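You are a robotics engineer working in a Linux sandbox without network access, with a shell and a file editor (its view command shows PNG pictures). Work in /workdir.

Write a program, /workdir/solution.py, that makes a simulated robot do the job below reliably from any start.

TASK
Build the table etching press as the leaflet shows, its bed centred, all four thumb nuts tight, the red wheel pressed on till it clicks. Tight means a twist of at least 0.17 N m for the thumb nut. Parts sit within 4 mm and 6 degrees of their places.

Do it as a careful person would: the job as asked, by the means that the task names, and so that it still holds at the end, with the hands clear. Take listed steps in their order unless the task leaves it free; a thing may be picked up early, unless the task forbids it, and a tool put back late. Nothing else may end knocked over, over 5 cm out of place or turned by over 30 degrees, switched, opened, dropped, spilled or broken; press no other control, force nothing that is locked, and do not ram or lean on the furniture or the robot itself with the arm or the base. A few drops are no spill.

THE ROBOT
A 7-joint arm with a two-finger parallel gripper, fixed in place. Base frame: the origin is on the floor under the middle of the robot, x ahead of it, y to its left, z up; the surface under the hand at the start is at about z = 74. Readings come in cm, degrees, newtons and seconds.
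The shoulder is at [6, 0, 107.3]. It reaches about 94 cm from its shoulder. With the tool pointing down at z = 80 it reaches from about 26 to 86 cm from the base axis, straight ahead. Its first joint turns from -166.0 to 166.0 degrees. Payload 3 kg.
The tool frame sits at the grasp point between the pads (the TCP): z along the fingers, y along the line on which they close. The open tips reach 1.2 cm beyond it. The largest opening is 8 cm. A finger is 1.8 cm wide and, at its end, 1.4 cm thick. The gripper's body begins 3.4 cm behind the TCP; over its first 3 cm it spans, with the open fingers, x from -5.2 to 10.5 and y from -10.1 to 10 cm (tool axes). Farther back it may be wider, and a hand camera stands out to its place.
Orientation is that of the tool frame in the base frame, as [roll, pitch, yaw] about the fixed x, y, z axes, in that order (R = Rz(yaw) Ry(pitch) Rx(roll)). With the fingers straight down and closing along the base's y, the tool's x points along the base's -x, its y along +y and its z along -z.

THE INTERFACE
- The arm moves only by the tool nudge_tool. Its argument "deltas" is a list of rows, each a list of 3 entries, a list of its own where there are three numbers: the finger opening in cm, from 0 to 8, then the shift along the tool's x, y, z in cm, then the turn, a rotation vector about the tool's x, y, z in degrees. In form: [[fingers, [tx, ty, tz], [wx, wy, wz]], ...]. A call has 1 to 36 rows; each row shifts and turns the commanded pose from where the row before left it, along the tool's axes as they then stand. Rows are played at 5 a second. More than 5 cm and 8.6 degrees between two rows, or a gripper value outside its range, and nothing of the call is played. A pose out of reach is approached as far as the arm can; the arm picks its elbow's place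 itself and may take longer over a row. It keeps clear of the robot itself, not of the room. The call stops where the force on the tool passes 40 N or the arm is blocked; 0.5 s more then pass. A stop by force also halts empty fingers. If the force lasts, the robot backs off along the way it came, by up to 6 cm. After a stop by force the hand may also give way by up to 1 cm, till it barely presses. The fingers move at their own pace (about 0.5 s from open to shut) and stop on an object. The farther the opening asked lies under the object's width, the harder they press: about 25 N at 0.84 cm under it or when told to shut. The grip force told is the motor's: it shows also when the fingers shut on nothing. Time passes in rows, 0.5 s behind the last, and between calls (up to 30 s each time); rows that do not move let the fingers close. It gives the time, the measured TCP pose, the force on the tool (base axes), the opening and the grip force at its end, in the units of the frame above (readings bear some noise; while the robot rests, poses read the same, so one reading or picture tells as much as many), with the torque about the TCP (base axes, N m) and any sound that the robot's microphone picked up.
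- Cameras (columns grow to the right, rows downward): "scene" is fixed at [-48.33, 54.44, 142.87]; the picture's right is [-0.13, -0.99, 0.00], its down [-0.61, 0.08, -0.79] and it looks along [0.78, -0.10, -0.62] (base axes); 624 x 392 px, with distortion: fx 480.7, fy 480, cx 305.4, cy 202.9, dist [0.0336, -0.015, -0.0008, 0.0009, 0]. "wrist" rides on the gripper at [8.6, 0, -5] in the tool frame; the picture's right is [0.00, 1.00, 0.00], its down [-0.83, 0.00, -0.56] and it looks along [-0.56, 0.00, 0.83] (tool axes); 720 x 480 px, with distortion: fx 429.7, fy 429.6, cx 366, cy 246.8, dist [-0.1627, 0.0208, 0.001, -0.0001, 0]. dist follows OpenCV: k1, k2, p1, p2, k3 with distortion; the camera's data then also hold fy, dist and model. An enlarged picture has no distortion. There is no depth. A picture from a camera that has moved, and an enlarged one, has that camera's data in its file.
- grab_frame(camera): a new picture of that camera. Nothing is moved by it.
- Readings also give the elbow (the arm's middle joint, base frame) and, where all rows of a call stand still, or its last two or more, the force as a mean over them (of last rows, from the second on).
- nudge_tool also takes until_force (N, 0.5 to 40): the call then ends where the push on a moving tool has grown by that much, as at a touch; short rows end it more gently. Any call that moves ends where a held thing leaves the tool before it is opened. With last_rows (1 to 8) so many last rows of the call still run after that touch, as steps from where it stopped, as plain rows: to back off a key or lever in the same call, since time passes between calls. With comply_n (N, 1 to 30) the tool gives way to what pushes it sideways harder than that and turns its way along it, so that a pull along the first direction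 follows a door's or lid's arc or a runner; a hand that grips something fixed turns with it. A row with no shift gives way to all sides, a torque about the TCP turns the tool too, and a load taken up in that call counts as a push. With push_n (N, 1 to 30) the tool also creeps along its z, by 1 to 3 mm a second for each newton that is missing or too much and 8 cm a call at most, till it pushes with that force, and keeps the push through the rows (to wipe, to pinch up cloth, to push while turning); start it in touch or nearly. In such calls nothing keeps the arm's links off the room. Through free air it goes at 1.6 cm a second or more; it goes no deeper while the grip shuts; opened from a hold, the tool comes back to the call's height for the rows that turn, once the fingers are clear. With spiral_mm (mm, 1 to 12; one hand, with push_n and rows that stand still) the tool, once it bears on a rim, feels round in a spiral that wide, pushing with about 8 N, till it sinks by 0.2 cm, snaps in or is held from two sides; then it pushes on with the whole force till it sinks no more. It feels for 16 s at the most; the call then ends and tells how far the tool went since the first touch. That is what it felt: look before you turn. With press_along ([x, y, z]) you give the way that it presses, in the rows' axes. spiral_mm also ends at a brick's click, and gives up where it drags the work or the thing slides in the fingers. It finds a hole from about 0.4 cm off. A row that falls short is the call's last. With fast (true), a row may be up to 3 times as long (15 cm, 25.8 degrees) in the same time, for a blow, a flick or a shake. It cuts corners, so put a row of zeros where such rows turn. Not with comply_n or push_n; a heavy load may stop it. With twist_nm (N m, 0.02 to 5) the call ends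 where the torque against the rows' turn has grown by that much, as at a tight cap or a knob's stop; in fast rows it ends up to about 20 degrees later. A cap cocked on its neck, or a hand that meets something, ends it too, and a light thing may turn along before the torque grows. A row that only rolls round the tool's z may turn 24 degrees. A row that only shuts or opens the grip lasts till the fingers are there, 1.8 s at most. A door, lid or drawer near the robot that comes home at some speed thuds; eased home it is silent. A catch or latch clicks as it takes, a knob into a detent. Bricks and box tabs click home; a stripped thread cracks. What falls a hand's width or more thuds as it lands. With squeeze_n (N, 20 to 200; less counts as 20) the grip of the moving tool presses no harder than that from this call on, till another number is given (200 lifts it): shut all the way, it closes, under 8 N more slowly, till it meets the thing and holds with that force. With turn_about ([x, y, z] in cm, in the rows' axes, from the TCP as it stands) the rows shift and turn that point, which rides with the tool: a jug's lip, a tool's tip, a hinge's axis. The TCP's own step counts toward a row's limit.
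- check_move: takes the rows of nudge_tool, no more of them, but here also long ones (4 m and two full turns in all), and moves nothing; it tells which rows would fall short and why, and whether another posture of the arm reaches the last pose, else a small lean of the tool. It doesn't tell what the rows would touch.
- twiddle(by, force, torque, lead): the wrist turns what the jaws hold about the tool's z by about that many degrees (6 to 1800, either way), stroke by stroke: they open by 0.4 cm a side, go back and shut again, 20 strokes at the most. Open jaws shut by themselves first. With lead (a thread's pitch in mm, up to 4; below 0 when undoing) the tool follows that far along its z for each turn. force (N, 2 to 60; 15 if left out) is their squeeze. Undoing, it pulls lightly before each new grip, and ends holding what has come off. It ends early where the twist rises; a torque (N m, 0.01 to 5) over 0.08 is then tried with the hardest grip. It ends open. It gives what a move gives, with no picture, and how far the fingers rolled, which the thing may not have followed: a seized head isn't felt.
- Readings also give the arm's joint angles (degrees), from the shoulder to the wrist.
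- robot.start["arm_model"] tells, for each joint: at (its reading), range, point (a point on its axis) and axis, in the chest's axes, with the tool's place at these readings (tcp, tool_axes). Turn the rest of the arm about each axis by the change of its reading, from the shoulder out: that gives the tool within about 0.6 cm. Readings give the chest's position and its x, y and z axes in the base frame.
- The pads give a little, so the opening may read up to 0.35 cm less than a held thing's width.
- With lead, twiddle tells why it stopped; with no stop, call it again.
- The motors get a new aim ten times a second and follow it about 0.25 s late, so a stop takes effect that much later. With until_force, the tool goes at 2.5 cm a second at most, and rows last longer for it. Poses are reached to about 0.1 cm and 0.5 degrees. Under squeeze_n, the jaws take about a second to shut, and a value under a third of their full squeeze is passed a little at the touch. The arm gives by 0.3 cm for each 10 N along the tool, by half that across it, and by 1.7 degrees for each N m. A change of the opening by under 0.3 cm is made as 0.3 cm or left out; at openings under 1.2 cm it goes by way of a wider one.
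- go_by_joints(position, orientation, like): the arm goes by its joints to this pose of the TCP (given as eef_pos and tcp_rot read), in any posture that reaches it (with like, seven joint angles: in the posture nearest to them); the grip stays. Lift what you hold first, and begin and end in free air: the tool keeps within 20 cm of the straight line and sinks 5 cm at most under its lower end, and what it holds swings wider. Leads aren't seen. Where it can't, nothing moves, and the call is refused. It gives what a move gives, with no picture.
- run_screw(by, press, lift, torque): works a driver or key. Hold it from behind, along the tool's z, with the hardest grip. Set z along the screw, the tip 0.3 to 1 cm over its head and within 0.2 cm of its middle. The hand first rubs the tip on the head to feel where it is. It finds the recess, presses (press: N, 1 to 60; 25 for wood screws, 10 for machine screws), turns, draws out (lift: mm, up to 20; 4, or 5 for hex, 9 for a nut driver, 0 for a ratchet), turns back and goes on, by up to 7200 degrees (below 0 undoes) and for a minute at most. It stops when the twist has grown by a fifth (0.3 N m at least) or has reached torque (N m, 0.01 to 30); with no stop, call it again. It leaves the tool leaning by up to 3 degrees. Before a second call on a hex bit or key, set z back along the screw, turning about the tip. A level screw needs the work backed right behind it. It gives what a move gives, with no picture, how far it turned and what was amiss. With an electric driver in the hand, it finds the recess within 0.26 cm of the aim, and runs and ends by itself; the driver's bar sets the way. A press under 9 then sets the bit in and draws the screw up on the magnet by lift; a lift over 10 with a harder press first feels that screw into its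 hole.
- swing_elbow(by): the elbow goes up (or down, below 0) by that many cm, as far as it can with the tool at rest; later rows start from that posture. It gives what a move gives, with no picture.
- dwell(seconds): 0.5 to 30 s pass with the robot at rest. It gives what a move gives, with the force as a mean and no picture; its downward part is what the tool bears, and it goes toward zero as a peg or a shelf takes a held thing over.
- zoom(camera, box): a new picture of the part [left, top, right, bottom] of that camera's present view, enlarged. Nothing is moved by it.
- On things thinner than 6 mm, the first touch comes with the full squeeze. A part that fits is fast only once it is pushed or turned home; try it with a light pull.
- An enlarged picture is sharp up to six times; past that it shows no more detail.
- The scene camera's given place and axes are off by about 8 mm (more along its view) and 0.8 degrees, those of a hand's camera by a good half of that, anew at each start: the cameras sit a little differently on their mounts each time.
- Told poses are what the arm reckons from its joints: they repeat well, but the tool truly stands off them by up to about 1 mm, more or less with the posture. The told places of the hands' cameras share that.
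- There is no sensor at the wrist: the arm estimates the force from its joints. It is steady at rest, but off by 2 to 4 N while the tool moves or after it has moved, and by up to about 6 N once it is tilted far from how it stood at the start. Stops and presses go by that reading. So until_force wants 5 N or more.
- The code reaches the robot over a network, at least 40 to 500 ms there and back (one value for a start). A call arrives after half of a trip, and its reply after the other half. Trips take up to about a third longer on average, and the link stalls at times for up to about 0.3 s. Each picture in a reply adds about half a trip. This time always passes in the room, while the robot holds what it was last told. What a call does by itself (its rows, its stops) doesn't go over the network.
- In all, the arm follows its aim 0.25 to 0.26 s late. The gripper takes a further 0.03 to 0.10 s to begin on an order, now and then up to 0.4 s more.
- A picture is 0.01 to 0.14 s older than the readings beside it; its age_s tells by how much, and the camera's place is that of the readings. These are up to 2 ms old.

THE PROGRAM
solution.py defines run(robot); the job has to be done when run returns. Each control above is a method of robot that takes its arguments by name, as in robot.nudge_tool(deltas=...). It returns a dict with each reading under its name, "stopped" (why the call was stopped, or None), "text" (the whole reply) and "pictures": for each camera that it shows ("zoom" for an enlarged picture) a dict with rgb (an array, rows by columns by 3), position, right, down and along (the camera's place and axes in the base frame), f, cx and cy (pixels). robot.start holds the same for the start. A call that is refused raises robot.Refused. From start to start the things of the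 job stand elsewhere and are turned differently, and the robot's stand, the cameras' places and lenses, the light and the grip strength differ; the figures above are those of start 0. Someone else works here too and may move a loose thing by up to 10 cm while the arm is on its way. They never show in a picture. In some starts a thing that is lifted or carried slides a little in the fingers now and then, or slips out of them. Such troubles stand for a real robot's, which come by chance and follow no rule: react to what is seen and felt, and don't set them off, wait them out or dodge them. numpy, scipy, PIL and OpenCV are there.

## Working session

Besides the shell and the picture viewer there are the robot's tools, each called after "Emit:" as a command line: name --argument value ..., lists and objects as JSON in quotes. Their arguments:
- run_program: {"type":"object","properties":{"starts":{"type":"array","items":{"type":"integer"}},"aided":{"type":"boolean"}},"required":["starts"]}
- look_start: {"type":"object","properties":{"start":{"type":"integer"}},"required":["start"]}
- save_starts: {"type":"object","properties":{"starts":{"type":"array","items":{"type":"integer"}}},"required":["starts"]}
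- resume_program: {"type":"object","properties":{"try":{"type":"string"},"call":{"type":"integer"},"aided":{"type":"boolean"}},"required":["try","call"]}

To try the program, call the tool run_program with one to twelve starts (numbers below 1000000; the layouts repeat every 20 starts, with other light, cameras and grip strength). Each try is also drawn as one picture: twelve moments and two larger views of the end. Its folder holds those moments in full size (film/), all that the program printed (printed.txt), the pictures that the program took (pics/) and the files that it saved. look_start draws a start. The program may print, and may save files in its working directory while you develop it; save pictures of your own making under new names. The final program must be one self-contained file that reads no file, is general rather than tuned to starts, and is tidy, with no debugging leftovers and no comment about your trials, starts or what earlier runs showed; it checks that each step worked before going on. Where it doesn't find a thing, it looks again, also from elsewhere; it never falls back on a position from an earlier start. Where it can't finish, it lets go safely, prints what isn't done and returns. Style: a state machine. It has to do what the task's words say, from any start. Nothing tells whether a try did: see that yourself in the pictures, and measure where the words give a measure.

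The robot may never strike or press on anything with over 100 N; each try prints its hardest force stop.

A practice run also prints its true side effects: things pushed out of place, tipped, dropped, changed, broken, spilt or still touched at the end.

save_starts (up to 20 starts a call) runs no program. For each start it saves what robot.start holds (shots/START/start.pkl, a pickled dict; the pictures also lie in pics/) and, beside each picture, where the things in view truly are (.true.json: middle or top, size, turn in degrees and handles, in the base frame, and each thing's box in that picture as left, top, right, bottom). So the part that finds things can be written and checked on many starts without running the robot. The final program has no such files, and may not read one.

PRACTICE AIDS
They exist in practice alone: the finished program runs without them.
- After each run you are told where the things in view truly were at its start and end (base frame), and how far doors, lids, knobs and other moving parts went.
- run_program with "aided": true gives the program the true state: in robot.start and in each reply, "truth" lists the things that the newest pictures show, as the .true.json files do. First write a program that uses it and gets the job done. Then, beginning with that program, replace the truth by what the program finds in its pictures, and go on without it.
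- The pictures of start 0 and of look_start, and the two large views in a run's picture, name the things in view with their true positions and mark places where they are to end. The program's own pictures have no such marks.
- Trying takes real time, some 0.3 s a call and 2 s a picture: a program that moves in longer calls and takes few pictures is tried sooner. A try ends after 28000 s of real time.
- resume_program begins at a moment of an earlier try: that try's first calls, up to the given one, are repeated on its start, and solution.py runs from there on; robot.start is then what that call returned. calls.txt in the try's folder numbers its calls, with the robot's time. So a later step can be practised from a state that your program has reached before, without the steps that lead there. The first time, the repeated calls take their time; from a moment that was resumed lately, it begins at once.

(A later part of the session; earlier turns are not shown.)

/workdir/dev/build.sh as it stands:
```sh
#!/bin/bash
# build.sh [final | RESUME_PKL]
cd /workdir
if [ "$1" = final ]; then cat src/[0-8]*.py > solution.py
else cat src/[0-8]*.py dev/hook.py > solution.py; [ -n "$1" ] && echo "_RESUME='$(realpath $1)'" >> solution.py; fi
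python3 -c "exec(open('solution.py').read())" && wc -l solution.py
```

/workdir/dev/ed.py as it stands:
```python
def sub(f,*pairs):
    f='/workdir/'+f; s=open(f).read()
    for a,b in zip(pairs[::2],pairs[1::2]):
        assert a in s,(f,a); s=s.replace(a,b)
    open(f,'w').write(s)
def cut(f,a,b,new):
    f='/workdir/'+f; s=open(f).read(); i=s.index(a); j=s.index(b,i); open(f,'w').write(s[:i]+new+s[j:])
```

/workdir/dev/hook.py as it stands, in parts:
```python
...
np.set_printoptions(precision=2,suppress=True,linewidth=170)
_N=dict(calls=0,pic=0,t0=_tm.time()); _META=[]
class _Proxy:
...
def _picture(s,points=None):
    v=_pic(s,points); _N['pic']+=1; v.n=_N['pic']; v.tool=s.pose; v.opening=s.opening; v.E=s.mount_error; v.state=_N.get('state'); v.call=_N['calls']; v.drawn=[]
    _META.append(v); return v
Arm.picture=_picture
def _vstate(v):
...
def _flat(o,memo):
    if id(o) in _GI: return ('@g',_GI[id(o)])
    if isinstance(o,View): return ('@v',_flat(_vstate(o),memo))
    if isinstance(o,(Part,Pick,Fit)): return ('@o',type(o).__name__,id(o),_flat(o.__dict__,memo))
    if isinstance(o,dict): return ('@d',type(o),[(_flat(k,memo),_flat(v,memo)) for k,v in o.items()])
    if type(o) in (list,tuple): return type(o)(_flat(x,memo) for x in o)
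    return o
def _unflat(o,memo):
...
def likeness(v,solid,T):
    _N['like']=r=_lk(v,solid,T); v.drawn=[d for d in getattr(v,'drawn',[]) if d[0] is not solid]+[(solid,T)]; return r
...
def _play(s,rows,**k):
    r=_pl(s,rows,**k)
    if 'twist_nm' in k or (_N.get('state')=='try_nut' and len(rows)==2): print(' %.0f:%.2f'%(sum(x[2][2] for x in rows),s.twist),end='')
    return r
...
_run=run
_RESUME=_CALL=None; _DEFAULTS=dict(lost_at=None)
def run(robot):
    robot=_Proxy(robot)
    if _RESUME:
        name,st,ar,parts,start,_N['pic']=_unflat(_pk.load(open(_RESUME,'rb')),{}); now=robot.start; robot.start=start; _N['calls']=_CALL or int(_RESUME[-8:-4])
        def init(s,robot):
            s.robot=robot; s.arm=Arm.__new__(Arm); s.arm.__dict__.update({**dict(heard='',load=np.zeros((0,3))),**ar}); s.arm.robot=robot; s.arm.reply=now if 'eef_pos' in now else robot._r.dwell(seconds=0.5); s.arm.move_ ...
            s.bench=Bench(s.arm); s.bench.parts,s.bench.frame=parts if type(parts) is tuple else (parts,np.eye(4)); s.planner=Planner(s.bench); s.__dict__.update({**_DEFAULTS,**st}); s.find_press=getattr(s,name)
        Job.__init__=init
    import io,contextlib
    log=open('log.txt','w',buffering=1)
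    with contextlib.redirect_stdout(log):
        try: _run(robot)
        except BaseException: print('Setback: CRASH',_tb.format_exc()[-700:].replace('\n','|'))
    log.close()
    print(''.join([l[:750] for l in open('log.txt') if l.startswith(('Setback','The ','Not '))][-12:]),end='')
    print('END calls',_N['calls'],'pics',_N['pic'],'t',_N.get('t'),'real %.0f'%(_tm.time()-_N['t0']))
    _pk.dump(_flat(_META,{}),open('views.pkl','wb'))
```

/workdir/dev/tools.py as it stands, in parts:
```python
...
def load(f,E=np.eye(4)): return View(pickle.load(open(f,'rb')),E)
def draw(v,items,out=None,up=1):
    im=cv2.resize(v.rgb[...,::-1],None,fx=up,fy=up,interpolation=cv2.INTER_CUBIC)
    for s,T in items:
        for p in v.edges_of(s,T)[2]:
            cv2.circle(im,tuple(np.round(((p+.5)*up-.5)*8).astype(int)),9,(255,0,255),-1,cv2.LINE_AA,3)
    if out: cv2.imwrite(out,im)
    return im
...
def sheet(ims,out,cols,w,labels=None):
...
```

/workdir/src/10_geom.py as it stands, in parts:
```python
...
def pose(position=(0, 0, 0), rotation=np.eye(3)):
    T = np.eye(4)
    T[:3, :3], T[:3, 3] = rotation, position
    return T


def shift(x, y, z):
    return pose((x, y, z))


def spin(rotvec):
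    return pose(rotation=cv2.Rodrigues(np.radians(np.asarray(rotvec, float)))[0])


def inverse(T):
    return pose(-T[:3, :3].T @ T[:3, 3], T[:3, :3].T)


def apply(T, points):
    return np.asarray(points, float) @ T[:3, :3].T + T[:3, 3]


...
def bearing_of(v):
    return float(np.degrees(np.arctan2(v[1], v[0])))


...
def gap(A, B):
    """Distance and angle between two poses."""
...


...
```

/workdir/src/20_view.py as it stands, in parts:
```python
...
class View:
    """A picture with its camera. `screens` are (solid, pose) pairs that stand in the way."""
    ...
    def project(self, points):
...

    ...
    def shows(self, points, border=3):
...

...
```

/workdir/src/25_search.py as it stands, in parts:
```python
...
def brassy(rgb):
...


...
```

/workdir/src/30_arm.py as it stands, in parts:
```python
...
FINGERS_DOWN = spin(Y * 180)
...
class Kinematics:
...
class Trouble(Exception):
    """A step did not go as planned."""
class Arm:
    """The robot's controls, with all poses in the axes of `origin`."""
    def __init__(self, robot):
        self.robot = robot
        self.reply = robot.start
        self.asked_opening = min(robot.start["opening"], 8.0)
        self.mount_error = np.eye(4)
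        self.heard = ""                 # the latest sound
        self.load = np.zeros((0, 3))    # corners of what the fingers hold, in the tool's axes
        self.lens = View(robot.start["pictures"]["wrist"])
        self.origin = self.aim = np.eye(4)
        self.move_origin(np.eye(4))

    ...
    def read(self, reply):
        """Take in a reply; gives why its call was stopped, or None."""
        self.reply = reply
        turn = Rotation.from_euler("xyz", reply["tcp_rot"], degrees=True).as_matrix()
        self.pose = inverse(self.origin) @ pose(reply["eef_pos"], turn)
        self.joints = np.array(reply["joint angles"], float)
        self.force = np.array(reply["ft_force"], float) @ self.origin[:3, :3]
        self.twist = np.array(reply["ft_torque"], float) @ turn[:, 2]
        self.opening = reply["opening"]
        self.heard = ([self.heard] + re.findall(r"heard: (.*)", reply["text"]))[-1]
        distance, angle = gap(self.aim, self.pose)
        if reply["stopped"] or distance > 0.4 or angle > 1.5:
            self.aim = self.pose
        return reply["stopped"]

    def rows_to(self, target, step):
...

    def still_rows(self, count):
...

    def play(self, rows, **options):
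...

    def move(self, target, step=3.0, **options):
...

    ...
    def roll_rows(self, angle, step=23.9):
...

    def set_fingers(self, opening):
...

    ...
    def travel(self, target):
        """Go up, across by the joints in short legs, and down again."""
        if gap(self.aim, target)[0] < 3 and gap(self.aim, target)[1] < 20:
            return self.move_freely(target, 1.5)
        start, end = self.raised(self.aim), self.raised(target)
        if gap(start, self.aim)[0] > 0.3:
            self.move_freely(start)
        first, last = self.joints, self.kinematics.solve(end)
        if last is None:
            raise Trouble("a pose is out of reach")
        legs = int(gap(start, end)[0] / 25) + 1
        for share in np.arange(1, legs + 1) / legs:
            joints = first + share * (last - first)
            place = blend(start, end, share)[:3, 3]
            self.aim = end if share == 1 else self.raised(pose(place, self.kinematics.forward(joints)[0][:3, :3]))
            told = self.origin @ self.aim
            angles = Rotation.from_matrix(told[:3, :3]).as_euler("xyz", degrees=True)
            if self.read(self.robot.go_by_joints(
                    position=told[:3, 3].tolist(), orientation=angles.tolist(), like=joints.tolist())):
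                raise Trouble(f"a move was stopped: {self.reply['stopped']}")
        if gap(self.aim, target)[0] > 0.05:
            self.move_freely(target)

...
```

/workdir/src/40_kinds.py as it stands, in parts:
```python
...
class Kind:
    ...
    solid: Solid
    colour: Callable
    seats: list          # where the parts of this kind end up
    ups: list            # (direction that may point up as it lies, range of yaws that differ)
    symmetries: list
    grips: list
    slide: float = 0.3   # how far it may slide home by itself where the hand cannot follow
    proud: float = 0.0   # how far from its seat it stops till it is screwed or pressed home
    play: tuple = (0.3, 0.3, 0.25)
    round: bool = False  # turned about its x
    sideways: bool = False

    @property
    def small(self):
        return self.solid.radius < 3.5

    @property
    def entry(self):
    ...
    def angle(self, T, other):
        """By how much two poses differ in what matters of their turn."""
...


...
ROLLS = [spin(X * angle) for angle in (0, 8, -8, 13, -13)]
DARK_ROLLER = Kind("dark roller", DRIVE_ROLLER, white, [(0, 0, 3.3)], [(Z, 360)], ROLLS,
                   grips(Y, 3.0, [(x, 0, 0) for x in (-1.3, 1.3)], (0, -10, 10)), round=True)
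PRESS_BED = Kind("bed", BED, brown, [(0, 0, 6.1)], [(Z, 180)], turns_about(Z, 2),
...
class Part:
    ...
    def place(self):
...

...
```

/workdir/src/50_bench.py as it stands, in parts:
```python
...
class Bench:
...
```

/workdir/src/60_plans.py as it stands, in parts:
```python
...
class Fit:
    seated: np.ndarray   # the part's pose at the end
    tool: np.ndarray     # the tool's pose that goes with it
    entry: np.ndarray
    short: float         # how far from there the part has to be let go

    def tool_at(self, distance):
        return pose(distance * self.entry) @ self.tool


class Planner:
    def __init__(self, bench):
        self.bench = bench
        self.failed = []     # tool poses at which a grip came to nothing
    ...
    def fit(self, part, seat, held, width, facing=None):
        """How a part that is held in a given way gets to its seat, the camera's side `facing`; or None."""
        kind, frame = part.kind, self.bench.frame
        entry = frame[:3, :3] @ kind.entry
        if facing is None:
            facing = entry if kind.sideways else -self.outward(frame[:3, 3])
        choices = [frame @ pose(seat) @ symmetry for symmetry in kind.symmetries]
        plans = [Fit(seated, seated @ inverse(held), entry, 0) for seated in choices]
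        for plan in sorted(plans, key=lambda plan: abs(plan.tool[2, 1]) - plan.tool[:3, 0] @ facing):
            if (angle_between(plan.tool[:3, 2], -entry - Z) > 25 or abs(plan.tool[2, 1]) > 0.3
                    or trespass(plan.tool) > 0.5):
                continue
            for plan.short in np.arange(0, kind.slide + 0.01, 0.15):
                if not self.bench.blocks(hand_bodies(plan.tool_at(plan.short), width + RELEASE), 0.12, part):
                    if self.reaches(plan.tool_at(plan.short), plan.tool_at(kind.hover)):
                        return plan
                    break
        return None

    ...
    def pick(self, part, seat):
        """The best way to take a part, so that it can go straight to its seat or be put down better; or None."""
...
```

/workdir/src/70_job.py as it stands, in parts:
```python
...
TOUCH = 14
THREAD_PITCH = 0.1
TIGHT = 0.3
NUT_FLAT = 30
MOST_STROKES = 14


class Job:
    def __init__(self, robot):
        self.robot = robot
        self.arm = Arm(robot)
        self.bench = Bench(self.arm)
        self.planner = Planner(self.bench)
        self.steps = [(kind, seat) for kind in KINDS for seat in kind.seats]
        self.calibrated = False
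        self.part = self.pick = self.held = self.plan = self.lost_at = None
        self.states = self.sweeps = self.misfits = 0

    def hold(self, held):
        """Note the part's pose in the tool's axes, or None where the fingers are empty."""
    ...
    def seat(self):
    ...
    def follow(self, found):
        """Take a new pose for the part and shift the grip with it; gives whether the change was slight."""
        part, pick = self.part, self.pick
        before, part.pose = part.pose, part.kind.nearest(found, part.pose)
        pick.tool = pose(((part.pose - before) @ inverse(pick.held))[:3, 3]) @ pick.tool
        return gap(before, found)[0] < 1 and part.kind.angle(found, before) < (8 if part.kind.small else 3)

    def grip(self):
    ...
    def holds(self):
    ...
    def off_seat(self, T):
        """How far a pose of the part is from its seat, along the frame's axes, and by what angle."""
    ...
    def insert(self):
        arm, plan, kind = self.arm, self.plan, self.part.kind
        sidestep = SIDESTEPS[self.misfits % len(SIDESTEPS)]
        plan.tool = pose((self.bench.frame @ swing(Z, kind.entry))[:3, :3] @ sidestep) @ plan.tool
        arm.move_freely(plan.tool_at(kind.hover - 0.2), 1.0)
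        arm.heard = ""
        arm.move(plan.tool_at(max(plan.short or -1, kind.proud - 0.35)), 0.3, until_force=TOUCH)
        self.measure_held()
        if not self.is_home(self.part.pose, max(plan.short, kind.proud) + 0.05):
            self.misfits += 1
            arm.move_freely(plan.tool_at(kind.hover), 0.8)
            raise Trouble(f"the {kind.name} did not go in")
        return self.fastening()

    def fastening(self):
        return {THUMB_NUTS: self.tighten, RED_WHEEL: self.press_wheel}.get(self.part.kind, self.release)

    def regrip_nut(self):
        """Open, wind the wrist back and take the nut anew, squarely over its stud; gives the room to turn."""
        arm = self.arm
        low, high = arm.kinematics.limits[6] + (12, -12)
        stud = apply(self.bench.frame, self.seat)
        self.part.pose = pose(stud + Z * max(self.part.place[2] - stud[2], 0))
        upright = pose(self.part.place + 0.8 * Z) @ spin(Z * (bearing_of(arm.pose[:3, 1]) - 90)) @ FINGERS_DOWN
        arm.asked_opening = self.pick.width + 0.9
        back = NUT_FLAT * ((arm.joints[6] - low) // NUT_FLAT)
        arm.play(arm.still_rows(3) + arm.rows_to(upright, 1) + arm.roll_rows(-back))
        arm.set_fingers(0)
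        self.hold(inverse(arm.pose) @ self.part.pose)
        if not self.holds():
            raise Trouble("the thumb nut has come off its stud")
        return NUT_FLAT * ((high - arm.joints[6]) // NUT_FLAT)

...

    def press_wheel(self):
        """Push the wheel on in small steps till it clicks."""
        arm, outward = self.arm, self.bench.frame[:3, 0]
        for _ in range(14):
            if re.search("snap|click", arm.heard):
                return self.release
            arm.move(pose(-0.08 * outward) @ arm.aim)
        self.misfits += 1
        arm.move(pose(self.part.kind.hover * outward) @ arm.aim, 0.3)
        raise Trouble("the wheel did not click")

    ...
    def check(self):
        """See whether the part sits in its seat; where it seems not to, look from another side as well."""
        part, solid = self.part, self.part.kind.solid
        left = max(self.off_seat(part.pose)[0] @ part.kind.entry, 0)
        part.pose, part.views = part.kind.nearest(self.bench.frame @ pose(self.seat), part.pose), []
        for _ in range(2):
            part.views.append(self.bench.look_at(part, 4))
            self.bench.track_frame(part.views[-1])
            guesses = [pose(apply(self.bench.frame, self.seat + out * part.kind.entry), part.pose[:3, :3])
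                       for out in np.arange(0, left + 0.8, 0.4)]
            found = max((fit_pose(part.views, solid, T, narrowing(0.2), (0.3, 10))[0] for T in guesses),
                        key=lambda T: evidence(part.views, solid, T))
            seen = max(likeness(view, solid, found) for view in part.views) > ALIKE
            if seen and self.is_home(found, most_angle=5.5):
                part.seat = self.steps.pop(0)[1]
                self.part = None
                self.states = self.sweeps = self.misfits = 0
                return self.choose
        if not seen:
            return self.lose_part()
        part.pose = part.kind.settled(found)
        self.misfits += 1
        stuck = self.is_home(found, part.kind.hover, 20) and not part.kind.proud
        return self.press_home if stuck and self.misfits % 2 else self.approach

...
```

```bash
cd /workdir && for r in 017_start23 017_start20; do awk '/== insert.*thumb/{f=1} /== choose/{f=0} f' runs/$r/log.txt | grep -v "^== recover\|frame pic\|^== release\|^== check\|move err\|^== carry" | sed 's/\[call.*stopped in row/[row/; s/: the torque.*//; s/: the force.*/F/; s/call [0-9]* pic//' | cut -c1-170 | head -62; done | head -75; grep "\[call" runs/017_start20/log.txt | sed -n 1,12p | cut -c1-130
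```

```text
== insert  96 t=511 real=712 thumb nut [-6.59  2.44 12.34] tilt 0
   held pic 97 like 0.88 at [0.14 0.   0.91] moved [ 0.01 -0.    0.02] [ 0.3  0.3 -0.5] open 2.42 grip 30.2
   home? True [ 0.   -0.08  0.66] 0.3 short 0.75
== tighten  97 t=514 real=721 thumb nut [-6.6   2.5  11.18] tilt 0
 270:-0.24 240:-0.06 240:-0.18 240:-0.14 240:-0.10 240:-0.06 240:-0.14 240:0.07 240:-0.16   [row 5
 270:0.20== try_nut  97 t=602 real=1008 thumb nut [-6.6   2.58 10.57] tilt 0
 4:-0.49== release  97 t=606 real=1020 thumb nut [-6.6   2.58 10.57] tilt 0
   check True [ 0.02 -0.02  0.07] 0.9 like 0.89
== insert  102 t=638 real=1065 thumb nut [ 6.66  2.53 12.31] tilt 1
   held pic 103 like 0.87 at [0.19 0.01 0.86] moved [ 0.15  0.   -0.01] [-0.1  0.1  1.2] open 2.25 grip 30.1
   home? True [ 0.01 -0.04  0.66] 0.1 short 0.75
== tighten  103 t=641 real=1073 thumb nut [ 6.6   2.53 11.18] tilt 0
 240:-0.10 240:-0.14 240:-0.24 240:-0.13   [row 8
 240:-0.26== try_nut  103 t=683 real=1199 thumb nut [ 6.59  2.58 10.91] tilt 0
 4:-0.13 4:-0.06 4:-0.13 4:-0.14 4:-0.11 4:-0.24 4:-0.21 4:-0.09 4:-0.16 4:-0.08 4:-0.20 4:-0.25 4:-0.25 4:-0.29 4:-0.16 4:-0.21 4:-0.24 4:-0.26 4:-0.31== release  103 t=
   check False [-0.01 -0.02  0.37] 0.7 like 0.86
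   check False [-0.01 -0.02  0.31] 0.3 like 0.83
== approach  105 t=716 real=1299 thumb nut [ 6.62  2.61 10.83] tilt 0
   identify pic 106 thumb nut [ 6.61  2.61 10.81] tilt 0 [0.84 0.85 0.84]
   follow pic 106 True like 0.84 [-0.02  0.   -0.02] [  0.    0.3 -14.4]
== grip  106 t=724 real=1311 thumb nut [ 6.61  2.61 10.81] tilt 0
   follow pic 107 True like 0.82 [-0.01 -0.   -0.  ] [-0.2 -0.1  3.2]
== tighten  107 t=731 real=1321 thumb nut [ 6.6   2.61 10.81] tilt 0
 240:-0.18 240:-0.21 240:-0.15   [row 20
 240:-0.27== try_nut  107 t=766 real=1439 thumb nut [ 6.64  2.63 10.61] tilt 0
 4:-0.28 4:-0.25 4:-0.21 4:-0.22 4:-0.21 4:-0.26 4:-0.13 4:-0.27 4:-0.36== release  107 t=781 real=1487 thumb nut [ 6.64  2.63 10.61] tilt 0
   check True [-0.01 -0.02  0.06] 0.2 like 0.86
== insert  112 t=810 real=1529 thumb nut [-6.61 -2.65 12.3 ] tilt 0
   held pic 113 like 0.94 at [0.18 0.01 0.84] moved [0.11 0.   0.02] [ 0.  -0.1 -0.8] open 2.25 grip 30.0
   home? True [ 0.   -0.09  0.66] 0.2 short 0.75
== tighten  113 t=813 real=1537 thumb nut [-6.6  -2.66 11.18] tilt 0
 270:-0.18 240:-0.29 240:-0.14 240:-0.17 240:-0.23   [row 5
 240:-0.15== try_nut  113 t=863 real=1687 thumb nut [-6.6  -2.58 10.84] tilt 0
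 4:-0.11 4:-0.02 4:-0.18 4:-0.25 4:-0.07 4:-0.13 4:-0.25 4:-0.10 4:-0.01 4:0.02 4:0.06 4:-0.09 4:-0.19 4:-0.16 4:-0.05 4:0.12 4:0.04 4:-0.21 4:-0.22 4:-0.15== tighten  11
 240:-0.11 240:-0.19 240:-0.16   [row 15
 240:-0.04== try_nut  113 t=921 real=1877 thumb nut [-6.6  -2.58 10.64] tilt 0
 4:-0.48== release  113 t=926 real=1891 thumb nut [-6.6  -2.58 10.64] tilt 0
   check True [ 0.03 -0.03  0.06] 0.7 like 0.90
== insert  118 t=954 real=1929 thumb nut [ 6.52 -2.63 12.29] tilt 0
   held pic 119 like 0.94 at [0.08 0.01 0.85] moved [ 0.03  0.   -0.01] [ 0.2 -0.   0.5] open 2.42 grip 29.7
   home? True [ 0.01 -0.1   0.65] 0.1 short 0.75
== tighten  119 t=957 real=1936 thumb nut [ 6.61 -2.66 11.17] tilt 0
 240:-0.28 240:-0.17 240:-0.20 240:-0.11 240:-0.02 240:-0.06 240:-0.08   [row 9
 240:-0.24== try_nut  119 t=1024 real=2121 thumb nut [ 6.6  -2.56 10.7 ] tilt 0
 4:-0.13 4:-0.21 4:-0.10 4:-0.14 4:-0.12 4:-0.03 4:-0.02 4:-0.17 4:-0.22 4:-0.11 4:-0.10 4:-0.23 4:-0.26 4:-0.14 4:-0.31== release  119 t=1043 real=2191 thumb nut [ 6.6  
   check True [ 0.02 -0.    0.11] 0.7 like 0.83
== insert  117 t=684 real=888 thumb nut [-6.58  2.64 12.35] tilt 1
   [row 5F
   held pic 118 like 0.85 at [ 0.13 -0.    0.8 ] moved [ 0.08 -0.   -0.07] [0.3 0.2 1. ] open 2.38 grip 39.7
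   home? True [ 0.01 -0.07  0.61] 0.3 short 0.75
== tighten  118 t=688 real=897 thumb nut [-6.57  2.68 11.15] tilt 0
 270:0.06 270:0.08 270:0.08 270:0.04 270:0.00 270:0.01 270:-0.04 270:0.06   [row 5
 270:0.09== try_nut  118 t=771 real=1102 thumb nut [-6.58  2.75 10.55] tilt 0
 4:-0.23 4:-0.17 4:-0.20 4:-0.28 4:-0.16 4:-0.07 4:0.09 4:0.12 4:0.09 4:-0.32== release  118 t=786 real=1156 thumb nut [-6.58  2.75 10.55] tilt 0
   check True [ 0.01 -0.03  0.06] 0.6 like 0.87
== insert  123 t=818 real=1197 thumb nut [ 6.54  2.59 12.33] tilt 1
   [row 5F
   held pic 124 like 0.89 at [0.11 0.01 0.92] moved [ 0.05  0.01 -0.03] [-0.3  0.4 -0.1] open 2.25 grip 39.9
   home? True [ 0.04 -0.06  0.62] 0.5 short 0.75
== tighten  124 t=822 real=1206 thumb nut [ 6.63  2.56 11.17] tilt 0
 240:0.15 240:0.06 240:0.06 240:-0.10 240:0.18 240:0.04 240:0.02 240:0.08 240:0.03   [row 6
 240:0.20== try_nut  124 t=911 real=1444 thumb nut [ 6.6   2.63 10.57] tilt 0
 4:-0.00 4:0.26 4:0.22 4:-0.19 4:-0.23 4:-0.24 4:-0.40== release  124 t=922 real=1485 thumb nut [ 6.6   2.63 10.57] tilt 0
   check True [-0.01 -0.02  0.05] 0.8 like 0.84
== insert  129 t=957 real=1527 thumb nut [-6.61 -2.47 12.4 ] tilt 1
   [row 5F
   held pic 130 like 0.89 at [ 0.17 -0.    0.8 ] moved [ 0.01  0.   -0.  ] [-0.1  0.2 -1.3] open 2.25 grip 39.7
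   home? False [-0.   -0.03  1.14] 0.6 short 0.75
Setback: the thumb nut did not go in
   held pic 131 like 0.91 at [ 0.17 -0.    0.8 ] moved [-0. -0.  0.] [ 0.1  0.1 -1.4] open 2.25 grip 40.2
== insert  132 t=963 real=1543 thumb nut [-6.59 -2.41 12.26] tilt 0
   [row 5F
   held pic 133 like 0.89 at [ 0.18 -0.    0.8 ] moved [ 0.02 -0.   -0.  ] [ 0.1 -0.2 -0.7] open 2.25 grip 40.2
   home? True [-0.   -0.05  0.66] 0.2 short 0.75
== tighten  133 t=967 real=1551 thumb nut [-6.61 -2.47 11.19] tilt 0
   [call 144 nudge_tool] stop: stopped in row 31: the force on the tool changed by as much as was asked; the commanded po 
   [call 158 nudge_tool] stop: stopped in row 31: the force on the tool changed by as much as was asked; the commanded po 
   [call 165 nudge_tool] stop: stopped in row 33: the force on the tool changed by as much as was asked; the commanded po 
   [call 380 nudge_tool] stop: stopped in row 5: the force on the tool changed by as much as was asked; the commanded pos 
 270:0.06 270:0.08 270:0.08 270:0.04 270:0.00 270:0.01 270:-0.04 270:0.06   [call 408 nudge_tool] stop: stopped in row 5: the torq
   [call 441 nudge_tool] stop: stopped in row 5: the force on the tool changed by as much as was asked; the commanded pos 
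 240:0.15 240:0.06 240:0.06 240:-0.10 240:0.18 240:0.04 240:0.02 240:0.08 240:0.03   [call 472 nudge_tool] stop: stopped in row 6:
   [call 502 nudge_tool] stop: stopped in row 5: the force on the tool changed by as much as was asked; the commanded pos 
   [call 509 nudge_tool] stop: stopped in row 5: the force on the tool changed by as much as was asked; the commanded pos 
 270:-0.04 270:0.07 270:0.08 270:0.07 270:-0.04 270:0.09 270:0.06 270:-0.05   [call 537 nudge_tool] stop: stopped in row 4: the to
   [call 550 nudge_tool] stop: stopped in row 8: the force on the tool changed by as much as was asked; the commanded pos 
   [call 560 nudge_tool] stop: stopped in row 5: the force on the tool changed by as much as was asked; the commanded pos 
```

```bash
cd /workdir; python3 - <<'E'
exec(open('dev/ed.py').read())
cut('src/70_job.py','    def regrip_nut(self):','    def press_wheel(self):','''    def wind_back(self):
        """Open the fingers and wind the wrist back, squarely over the nut; gives the room to turn."""
        arm = self.arm
        low, high = arm.kinematics.limits[6] + (14, -14)
        stud = apply(self.bench.frame, self.seat)
        self.part.pose = pose(stud + Z * max(self.part.place[2] - stud[2], 0))
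        upright = pose(self.part.place + 0.8 * Z) @ spin(Z * (bearing_of(arm.pose[:3, 1]) - 90)) @ FINGERS_DOWN
        arm.asked_opening = self.pick.width + 0.9
        arm.play(arm.still_rows(3) + arm.rows_to(upright, 1) + arm.roll_rows(low - arm.joints[6]))
        return high - arm.joints[6]

    def take_nut(self):
        self.arm.set_fingers(0)
        self.hold(inverse(self.arm.pose) @ self.part.pose)
        if not self.holds():
            raise Trouble("the thumb nut has come off its stud")

    def tighten(self):
        """Run the nut down stroke by stroke till it resists or should be down."""
        arm = self.arm
        while self.strokes < MOST_STROKES:
            self.strokes += 1
            stroke = self.wind_back()
            self.take_nut()
            lead, left = THREAD_PITCH * stroke / 360, self.off_seat(self.part.pose)[0] @ Z
            rows = arm.rows_to(arm.aim @ pose(lead * Z), 1) + arm.roll_rows(stroke, 23.9 if left > 0.15 else 12)
            if arm.play(rows, twist_nm=STROKE_TWIST) or left < 0.01:
                return self.try_nut
            self.part.pose = pose(-lead * Z) @ self.part.pose
        self.misfits += 1
        arm.move(pose(2 * Z) @ arm.aim, 0.2, until_force=10)
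        raise Trouble("the thumb nut does not come tight")

    def try_nut(self):
        """Turn on in small steps. A tight nut resists the wrist and, as it stays, its corners force the jaws apart."""
        arm = self.arm
        self.wind_back()
        unloaded = arm.twist
        self.take_nut()
        openings, twists = [arm.opening], []
        while len(twists) < 8 or (len(twists) < 28 and np.ptp(openings[-9:]) > 0.025):
            arm.play(arm.roll_rows(4) + arm.still_rows(1))
            openings.append(arm.opening)
            twists.append(unloaded - arm.twist)
            if openings[-1] - min(openings[-3:]) > 0.035 and max(twists[-2:]) > TIGHT:
                return self.release
        return self.tighten

''')
sub('src/70_job.py','TIGHT = 0.3\nNUT_FLAT = 30\nMOST_STROKES = 14\n','STROKE_TWIST = 0.36\nTIGHT = 0.27\nMOST_STROKES = 16\n',
'''        self.states = self.sweeps = self.misfits = 0

    def hold''','''        self.states = self.sweeps = self.misfits = self.strokes = 0

    def hold''',
'''    def fastening(self):
''','''    def fastening(self):
        self.strokes = 0
''',
'''        arm.move(plan.tool_at(max(plan.short or -1, kind.proud - 0.35)), 0.3, until_force=TOUCH)
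''','''        way = [plan.tool_for(offset) for offset in kind.way_in] + [plan.tool_at(plan.short or kind.proud - 0.35)]
        for tool in way:
            if arm.move(tool, 0.3, until_force=TOUCH):
                break
''')
sub('src/60_plans.py','''    seated: np.ndarray   # the part's pose at the end
    tool: np.ndarray     # the tool's pose that goes with it
''','''    seat: np.ndarray     # the seat, with the frame's axes
    tool: np.ndarray     # the tool's pose with the part in it
''','''        return pose(distance * self.entry) @ self.tool
''','''        return pose(distance * self.entry) @ self.tool

    def tool_for(self, offset):
        """The tool's pose with the part shifted and turned from its seat."""
        return self.seat @ offset @ inverse(self.seat) @ self.tool
''','''        choices = [frame @ pose(seat) @ symmetry for symmetry in kind.symmetries]
        plans = [Fit(seated, seated @ inverse(held), entry, 0) for seated in choices]
''','''        seated = frame @ pose(seat)
        plans = [Fit(seated, seated @ symmetry @ inverse(held), entry, 0) for symmetry in kind.symmetries]
''')
sub('src/40_kinds.py','''    play: tuple = (0.3, 0.3, 0.25)
''','''    play: tuple = (0.33, 0.3, 0.25)
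    way_in: tuple = ()   # offsets from the seat to pass through
''','''DARK_ROLLER = Kind(''','''ONE_END_FIRST = tuple(shift(x, 0, z) @ spin(Y * -tilt) for x, z, tilt in (
    (0, 4, 0), (0.1, 2.8, 6), (0.1, 1.65, 6), (-0.12, 1.6, 6), (-0.12, 1.1, 0), (0, 0.7, 0)))
DARK_ROLLER = Kind(''','''for x in (-1.3, 1.3)], (0, -10, 10)), round=True)''','''for x in (-1.3, 1.3)], (0, -10, 10)), way_in=ONE_END_FIRST, round=True)''')
sub('src/30_arm.py','''            self.aim = self.pose
        return reply["stopped"]''','''            self.aim, self.adrift = self.pose, True
        return reply["stopped"]''',
'''        self.heard = ""   ''','''        self.adrift = False             # the commanded pose is known only roughly, as after a stop
        self.heard = ""   ''',
'''        if gap(self.aim, target)[0] < 3 and gap(self.aim, target)[1] < 20:''','''        if np.less(gap(self.aim, target), (3, 20)).all() and not self.adrift:''',
'''            told = self.origin @ self.aim
''','''            told, self.adrift = self.origin @ self.aim, False
''')
sub('dev/hook.py',"dict(heard='',","dict(heard='',adrift=False,","_DEFAULTS=dict(lost_at=None)","_DEFAULTS=dict(lost_at=None,strokes=0)",
"print(' %.0f:%.2f'%(sum(x[2][2] for x in rows),s.twist),end='')","print(' %.0f:%.2f/%.2f'%(sum(x[2][2] for x in rows),s.twist,s.opening),end='')")
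E
grep -n "seated" src/*.py | cut -c1-140
cat > dev/flow.sh <<'E'
#!/bin/bash
# flow.sh RUNPREFIX : compact state flow
for r in /workdir/runs/$1*; do echo -n "$(basename $r): "; grep -o "== [a-z_]* call\|^Setback\|^The .*not where" $r/log.txt | sed 's/== //; s/ call//; s/The .*/LOST/' | tr '\n' ' ' | sed 's/find_press survey//; s/ choose/|/g; s/approach grip carry insert/A/g; s/A release check/OK/g; s/tighten try_nut/T/g; s/release check/rc/g; s/press_home check/ph/g; s/Setback recover/!/g; s/approach/ap/g; s/carry insert/ci/g'; echo; done
E
cat > dev/nuts.sh <<'E'
#!/bin/bash
# nuts.sh RUNPREFIX : last readings before each nut's release
for r in /workdir/runs/$1*; do echo -n "$(basename $r): "; grep -o "\( 4:[-0-9./]*\)\{1,3\}== release" $r/log.txt | sed 's/ 4:/ /g; s/== release/ |/' | tr -d '\n'; echo; done
E
chmod +x dev/*.sh; dev/build.sh; awk '/== approach.*yoke/{n++} n==2||n==3||n==4||n==5' runs/017_start20/log.txt | cut -c1-140 | head -30
```

```text
src/60_plans.py:75:        seated = frame @ pose(seat)
src/60_plans.py:76:        plans = [Fit(seated, seated @ symmetry @ inverse(held), entry, 0) for symmetry in kind.symmetries]
src/70_job.py:218:        seated = self.bench.frame @ pose(self.seat)
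src/70_job.py:219:        return apply(inverse(seated), T[:3, 3]), self.part.kind.angle(T, seated)
1754 solution.py
== approach call 316 pic 99 t=590 real=774 yoke [-26.54  -4.96   1.05] tilt 2
   identify pic 100 yoke [-26.54  -4.94   1.14] tilt 4 [0.61 0.68]
   follow pic 100 False like 0.68 [-0.    0.03  0.09] [ 4.5 -1.7 -0.6]
== approach call 320 pic 100 t=596 real=780 yoke [-26.54  -4.94   1.14] tilt 4
   identify pic 101 yoke [-26.54  -4.92   1.15] tilt 5 [0.54 0.7  0.68]
   follow pic 101 True like 0.68 [-0.    0.02  0.01] [ 0.9  0.2 -0.1]
== grip call 323 pic 101 t=598 real=783 yoke [-26.54  -4.92   1.15] tilt 5
   follow pic 102 False like 0.66 [ 0.06 -0.04  0.12] [-5.8 -0.6 -0. ]
== locate call 326 pic 102 t=605 real=789 yoke [-26.49  -4.96   1.27] tilt 1
   identify pic 103 yoke [-26.57  -4.92   1.03] tilt 3 [0.74]
== approach call 329 pic 103 t=608 real=793 yoke [-26.57  -4.92   1.03] tilt 3
   identify pic 104 yoke [-26.47  -4.94   1.28] tilt 4 [0.58 0.73]
   follow pic 104 False like 0.73 [ 0.09 -0.02  0.25] [ 4.3 -2.1 -0.9]
== approach call 333 pic 104 t=615 real=798 yoke [-26.47  -4.94   1.28] tilt 4
   identify pic 105 yoke [-26.47  -4.91   1.29] tilt 5 [0.47 0.75 0.79]
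   follow pic 105 True like 0.79 [0.01 0.02 0.01] [ 1.  -0.1 -0. ]
== grip call 336 pic 105 t=618 real=802 yoke [-26.47  -4.91   1.29] tilt 5
   follow pic 106 False like 0.75 [ 0.03 -0.03 -0.03] [-5.2 -0.2  0.1]
== locate call 339 pic 106 t=624 real=807 yoke [-26.44  -4.94   1.26] tilt 1
   identify pic 107 yoke [-26.54  -4.93   1.03] tilt 3 [0.73]
```

```bash
cd /workdir && python3 - <<'E'
exec(open('dev/ed.py').read())
sub('src/70_job.py','''        return gap(before, found)[0] < 1 and part.kind.angle(found, before) < (8 if part.kind.small else 3)
''','''        swing_out = np.linalg.norm(part.kind.solid.corners @ (part.pose - before)[:3, :3].T, axis=1).max()
        return gap(before, found)[0] < 1 and part.kind.angle(found, before) < 8 and swing_out < 0.5
''')
E
dev/build.sh
```

```text
1755 solution.py
```

Emit:
run_program --starts '[21,22,24,25,26,29,30,38]'

```text
start 21: the simulator could not run this start; take another

start 22: the simulator could not run this start; take another

start 24: the program ran to its end; ended at 1371 s after 618 calls; force stops 0; side effects: none; picture: runs/018_start24/film.png
truly, at the start (base frame, cm): bronze lower bearing middle [18.0, 62.6, 75.9], turned -45.0 degrees; nylon upper bearing middle [12.8, 60.6, 75.8], turned -180.0 degrees; black yoke middle [24.0, 65.8, 76.2], turned 45.0 degrees; bronze lower bearing middle [15.2, 70.7, 75.0], turned -73.0 degrees; nylon upper bearing middle [23.2, 45.0, 75.2], turned -151.0 degrees; black yoke middle [31.1, 58.7, 76.2], turned 45.0 degrees; dark drive roller middle [37.5, 70.6, 76.5], turned -135.0 degrees; bright top roller middle [32.2, 66.8, 76.5], turned -134.0 degrees; press bed middle [59.4, 34.6, 77.1], turned -45.0 degrees; thumb nut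 middle [46.9, 24.3, 74.7], turned 40.0 degrees; thumb nut middle [63.5, 23.1, 75.6], turned 51.0 degrees; thumb nut middle [65.6, 27.4, 75.6], turned -125.0 degrees; thumb nut middle [51.3, 19.6, 74.7], turned 40.0 degrees; red hand wheel middle [45.5, 33.9, 77.5], turned 45.0 degrees; table press frame middle [46.3, 50.6, 80.4], turned -45.0 degrees; table press board middle [44.9, 49.1, 75.0], turned -45.0 degrees
truly, at the end (base frame, cm): bronze lower bearing middle [41.7, 55.3, 77.7], turned -45.0 degrees; nylon upper bearing middle [41.8, 55.2, 82.5], turned 135.0 degrees; black yoke middle [51.1, 46.0, 84.3], turned -45.0 degrees; bronze lower bearing middle [51.1, 45.9, 77.7], turned 135.0 degrees; nylon upper bearing middle [51.1, 45.9, 82.5], turned -45.0 degrees; black yoke middle [41.8, 55.3, 84.3], turned 135.0 degrees; dark drive roller middle [47.0, 50.0, 78.2], turned -135.0 degrees; bright top roller middle [46.3, 50.5, 82.0], turned 45.0 degrees; press bed middle [46.4, 50.6, 81.0], turned 135.0 degrees; thumb nut middle [43.6, 57.1, 85.4], turned 2.0 degrees; thumb nut middle [49.2, 44.1, 85.4], turned 64.0 degrees; thumb nut middle [39.9, 53.4, 85.4], turned -111.0 degrees; thumb nut middle [52.9, 47.8, 85.4], turned 39.0 degrees; red hand wheel middle [53.3, 43.7, 78.2], turned 45.0 degrees; table press frame middle [46.4, 50.6, 80.4], turned -45.0 degrees; table press board middle [45.0, 49.2, 75.0], turned -45.0 degrees
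The bronze bearing is not where it was; looking for it.
The press is built.
END calls 618 pics 136 t 1371.0 real 4419

start 25: the simulator could not run this start; take another

start 26: the simulator could not run this start; take another

start 29: the simulator could not run this start; take another

start 30: the simulator could not run this start; take another

start 38: the simulator could not run this start; take another
```

```bash
cd /workdir; dev/flow.sh 018; dev/nuts.sh 018
```

```text
018_start21: | OK| OK| OK| OK| OK| OK| survey| OK ph| OK 
018_start22: | ap locate ap locate ap locate ap locate ap locate ap locate ap locate ap locate ap locate ap locate ap locate ap locate ap locate ap locate ap locate ap locate ap locate ap locate 
018_start24: | OK| ap locate LOST survey| ap grip carry set_down locate OK| OK| OK| OK| OK ph| ap grip carry set_down locate ap ap grip carry set_down locate OK ph| OK| OK| A T rc| A T rc| A T rc| A T rc| A press_wheel rc| finish 
018_start25: | OK| A ! ci ! ci ! ci rc| OK| OK| OK| ap grip locate ap locate ap grip locate ap locate ap grip 
018_start26: | OK| OK| OK| OK| OK| ap grip carry set_down locate OK ph| ap grip locate LOST survey| ap grip carry set_down ! carry set_down 
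018_start29: | OK| OK| OK| OK| OK| OK ph| OK ph| OK| OK 
018_start30: | OK| A ! ci rc| OK| OK| OK| OK ph| ap ap ! locate ap grip carry set_down locate ap grip carry 
018_start38: | OK| A ! ci rc| ap OK| OK| OK| OK ph| ap grip carry set_down locate OK| A release 
018_start21: 
018_start22: 
018_start24:  -0.27/2.26 -0.45/2.29 -0.28/2.33 | -0.36/2.36 | -0.32/2.29 -0.31/2.33 | -0.29/2.26 -0.24/2.29 -0.29/2.33 |
018_start25: 
018_start26: 
018_start29: 
018_start30: 
018_start38: 
```

```bash
cd /workdir; free -m; cat /sys/fs/cgroup/memory.max /sys/fs/cgroup/memory.events 2>/dev/null; df -h /workdir | tail -1; for r in runs/018*; do echo $r $(date -r $r/log.txt +%T) $(grep "^==" $r/log.txt | tail -1 | cut -c1-70) $(ls $r | grep -v state_ | tr '\n' ' '); done; du -sh runs; ps aux --sort=-rss | head -5 | cut -c1-160
```

```text
               total        used        free      shared  buff/cache   available
Mem:            3984         334        3473          13         401        3650
Swap:              0           0           0
/dev/vda        252G  4.0G   78G   5% /
runs/018_start21 15:35:46 == check call 278 pic 85 t=512 real=952 yoke [-6.6 0.05 9.44] tilt log.txt pics printed.txt solution.py
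runs/018_start22 16:05:56 == locate call 203 pic 60 t=558 real=2756 bronze bearing [-34.93 -9.9 log.txt pics printed.txt solution.py
runs/018_start24 16:33:26 == finish call 616 pic 136 t=1368 real=4417 calls.txt film film.png log.txt pics printed.txt solution.py views.pkl
runs/018_start25 16:05:56 == grip call 250 pic 77 t=468 real=2756 nylon bearing [-5.18 11.03 1. log.txt pics printed.txt solution.py
runs/018_start26 15:31:15 == set_down call 260 pic 76 t=514 real=668 nylon bearing [-22.41 -20.5 log.txt pics printed.txt solution.py
runs/018_start29 15:31:24 == check call 286 pic 85 t=469 real=683 yoke [6.57 0.06 9.43] tilt 1 log.txt pics printed.txt solution.py
runs/018_start30 15:31:24 == carry call 248 pic 73 t=498 real=700 nylon bearing [-20.22 -12.06 log.txt pics printed.txt solution.py
runs/018_start38 16:05:31 == release call 277 pic 83 t=484 real=2717 yoke [-6.68 -0.04 9.44] ti log.txt pics printed.txt solution.py
2.6G	runs
USER       PID %CPU %MEM    VSZ   RSS TTY      STAT START   TIME COMMAND
root         1  0.3  0.3  65380 13392 ?        S<Ll 08:01   1:37 /process_api --firecracker-init --addr 0.0.0.0:2024 --max-ws-buffer-size 32768 --block-local-co
agent     5525  0.0  0.1   7112  4208 ?        R    16:36   0:00 ps aux --sort=-rss
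agent      450  0.0  0.0   6176  3656 ?        Ss   08:01   0:00 bash /dev/fd/3
```

```bash
cd /workdir; python3 - <<'E'
exec(open('dev/ed.py').read())
sub('dev/hook.py',"_META=[]","import weakref as _wr, resource as _rs; _META=_wr.WeakSet()",
"    _META.append(v); return v\n","""    _META.add(v); _LIVE.add(id(v)); _vsave(v); return v
_LIVE=set()
def _vsave(v):
    if id(v) in _LIVE:
        _os.makedirs('views',exist_ok=True); _pk.dump(_flat(v,{}),open('views/%03d.pkl'%v.n,'wb'))
def _vdel(v):
    if _LIVE: _vsave(v); _LIVE.discard(id(v))
View.__del__=_vdel
""",
"    _pk.dump(_flat(_META,{}),open('views.pkl','wb'))","    for v in list(_META): _vsave(v)\n    _LIVE.clear()",
"'real %.0f'%(_tm.time()-_N['t0']))\n    for","'real %.0f cpu %.0f MB %d'%(_tm.time()-_N['t0'],_tm.process_time(),_rs.getrusage(0).ru_maxrss/1024))\n    for")
sub('src/70_job.py',"                part.seat = self.steps.pop(0)[1]\n","                part.seat, part.views = self.steps.pop(0)[1], []\n")
E
cat > dev/show.py <<'E'
"show.py 018_start22 cols width picnumbers... -> my/a.jpg (overlays); view(run,n), state(run,call)"
exec(open('/workdir/dev/tools.py').read()); exec(open('/workdir/dev/hook.py').read())
def view(d,n): return _unflat(pickle.load(open(f'/workdir/runs/{d}/views/{n:03d}.pkl','rb')),{})
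def state(d,call):
    name,st,ar,parts,start,_=_unflat(pickle.load(open(f'/workdir/runs/{d}/state_{call:04d}.pkl','rb')),{})
    s=Job.__new__(Job); s.arm=Arm.__new__(Arm); s.arm.__dict__.update(ar); s.arm.kinematics=Kinematics(start,s.arm.origin)
    s.bench=Bench(s.arm); s.bench.parts,s.bench.frame=parts[:2]; s.planner=Planner(s.bench); s.__dict__.update(st); s.name=name; s.start=start; return s
def show(vs,cols=3,w=500): sheet([draw(v,v.drawn) for v in vs],'/workdir/my/a.jpg',cols,w,[f'{v.n} {v.state} c{v.call}' for v in vs])
if sys.argv[0].endswith('show.py'):
    ns=[]
    for a in sys.argv[4:]:
        a=list(map(int,a.split('-'))); ns+=range(a[0],a[-1]+1)
    show([view(sys.argv[1],n) for n in ns],int(sys.argv[2]),int(sys.argv[3]))
E
grep -A12 -m1 "== approach" runs/018_start22/log.txt | cut -c1-130; ls runs/018_start22 | grep state | head -5 | tr '\n' ' '; ls runs/018_start22/pics | sed -n 24,30p | tr '\n' ' '; echo; awk '/== approach.*nylon/{f=1} f' runs/018_start25/log.txt | head -16 | cut -c1-130
```

```text
== approach call 61 pic 25 t=124 real=177 bronze bearing [-34.92  -9.98   0.03] tilt 0
   identify pic 26 bronze bearing [-34.92  -9.98   0.03] NONE 0.88
== locate call 67 pic 26 t=143 real=207 bronze bearing [-34.92  -9.98   0.03] tilt 0
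   identify pic 27 bronze bearing [-34.95  -9.97   0.02] tilt 0 [0.81]
== approach call 71 pic 27 t=152 real=215 bronze bearing [-34.95  -9.97   0.02] tilt 0
   identify pic 28 bronze bearing [-34.95  -9.97   0.02] NONE 0.87
== locate call 75 pic 28 t=166 real=233 bronze bearing [-34.95  -9.97   0.02] tilt 0
   identify pic 29 bronze bearing [-34.95  -9.97   0.  ] tilt 0 [0.8]
== approach call 79 pic 29 t=176 real=242 bronze bearing [-34.95  -9.97   0.  ] tilt 0
   identify pic 30 bronze bearing [-34.95  -9.97   0.  ] NONE 0.86
== locate call 83 pic 30 t=190 real=263 bronze bearing [-34.95  -9.97   0.  ] tilt 0
   identify pic 31 bronze bearing [-34.94  -9.98   0.03] tilt 0 [0.8]
== approach call 87 pic 31 t=200 real=271 bronze bearing [-34.94  -9.98   0.03] tilt 0
state_0015.pkl state_0061.pkl state_0067.pkl state_0075.pkl state_0083.pkl 027_zoom.png 031_zoom.json 031_zoom.png 034_zoom.json 034_zoom.png 036_zoom.json 036_zoom.png 
== approach call 212 pic 66 t=368 real=536 nylon bearing [-5.22 11.02  1.25] tilt 0
   identify pic 67 nylon bearing [-5.21 11.    1.31] tilt 0 [0.86 0.8 ]
   follow pic 67 True like 0.80 [ 0.   -0.02  0.06] [ 0.1  0.1 -0.1]
== grip call 216 pic 67 t=377 real=552 nylon bearing [-5.21 11.    1.31] tilt 0
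== locate call 219 pic 68 t=386 real=559 nylon bearing [-5.21 11.    1.31] tilt 0
   identify pic 69 nylon bearing [-5.23 11.    1.31] tilt 1 [0.83]
== approach call 222 pic 69 t=390 real=566 nylon bearing [-5.23 11.    1.31] tilt 1
   identify pic 70 nylon bearing [-5.23 11.    1.31] NONE 0.32
== locate call 226 pic 70 t=403 real=587 nylon bearing [-5.23 11.    1.31] tilt 1
   identify pic 71 nylon bearing [-5.25 11.    1.34] tilt 1 [0.84]
== approach call 229 pic 71 t=410 real=595 nylon bearing [-5.25 11.    1.34] tilt 1
   identify pic 72 nylon bearing [-5.23 11.02  1.28] tilt 1 [0.83 0.82]
   follow pic 72 True like 0.82 [ 0.02  0.01 -0.05] [-0.2  0.2 -0.2]
== grip call 233 pic 72 t=423 real=614 nylon bearing [-5.23 11.02  1.28] tilt 1
== locate call 236 pic 73 t=432 real=620 nylon bearing [-5.23 11.02  1.28] tilt 1
   identify pic 74 nylon bearing [-5.23 11.    1.27] tilt 1 [0.79]
```

```bash
cd /workdir; cat > dev/t13.py <<'E'
exec(open('/workdir/dev/show.py').read())
vs=[]
for d,c in (('018_start22',67),('018_start25',219),('018_start25',226)):
    s=state(d,c)
    for v in s.part.views[-2:]:
        v.drawn=[s.part.body]; vs.append(v)
        points = apply(s.part.pose, 0.8 * s.part.kind.solid.skin); x, y = np.round(v.project(points[v.shows(points)])).astype(int).T
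        print(v.n,'like %.2f'%likeness(v,*s.part.body),'brassy %.2f'%brassy(v.rgb[None,y,x]).mean(),v.rgb[y,x].mean(0))
show(vs,3,480)
E
python3 dev/t13.py
```

```text
20 like 0.79 brassy 0.63 [176.44 136.07  60.01]
26 like 0.84 brassy 0.33 [134.33  91.16  33.96]
67 like 0.80 brassy 0.09 [232.08 229.69 222.25]Traceback (most recent call last):
  File "/workdir/dev/t13.py", line 8, in <module>
    print(v.n,'like %.2f'%likeness(v,*s.part.body),'brassy %.2f'%brassy(v.rgb[None,y,x]).mean(),v.rgb[y,x].mean(0))
                                                                 ~~~~~~^^^^^^^^^^^^^^^^^
  File "/workdir/src/25_search.py", line 19, in brassy
    r, g, b = channels(rgb)
    ^^^^^^^
ValueError: not enough values to unpack (expected 3, got 0)
```

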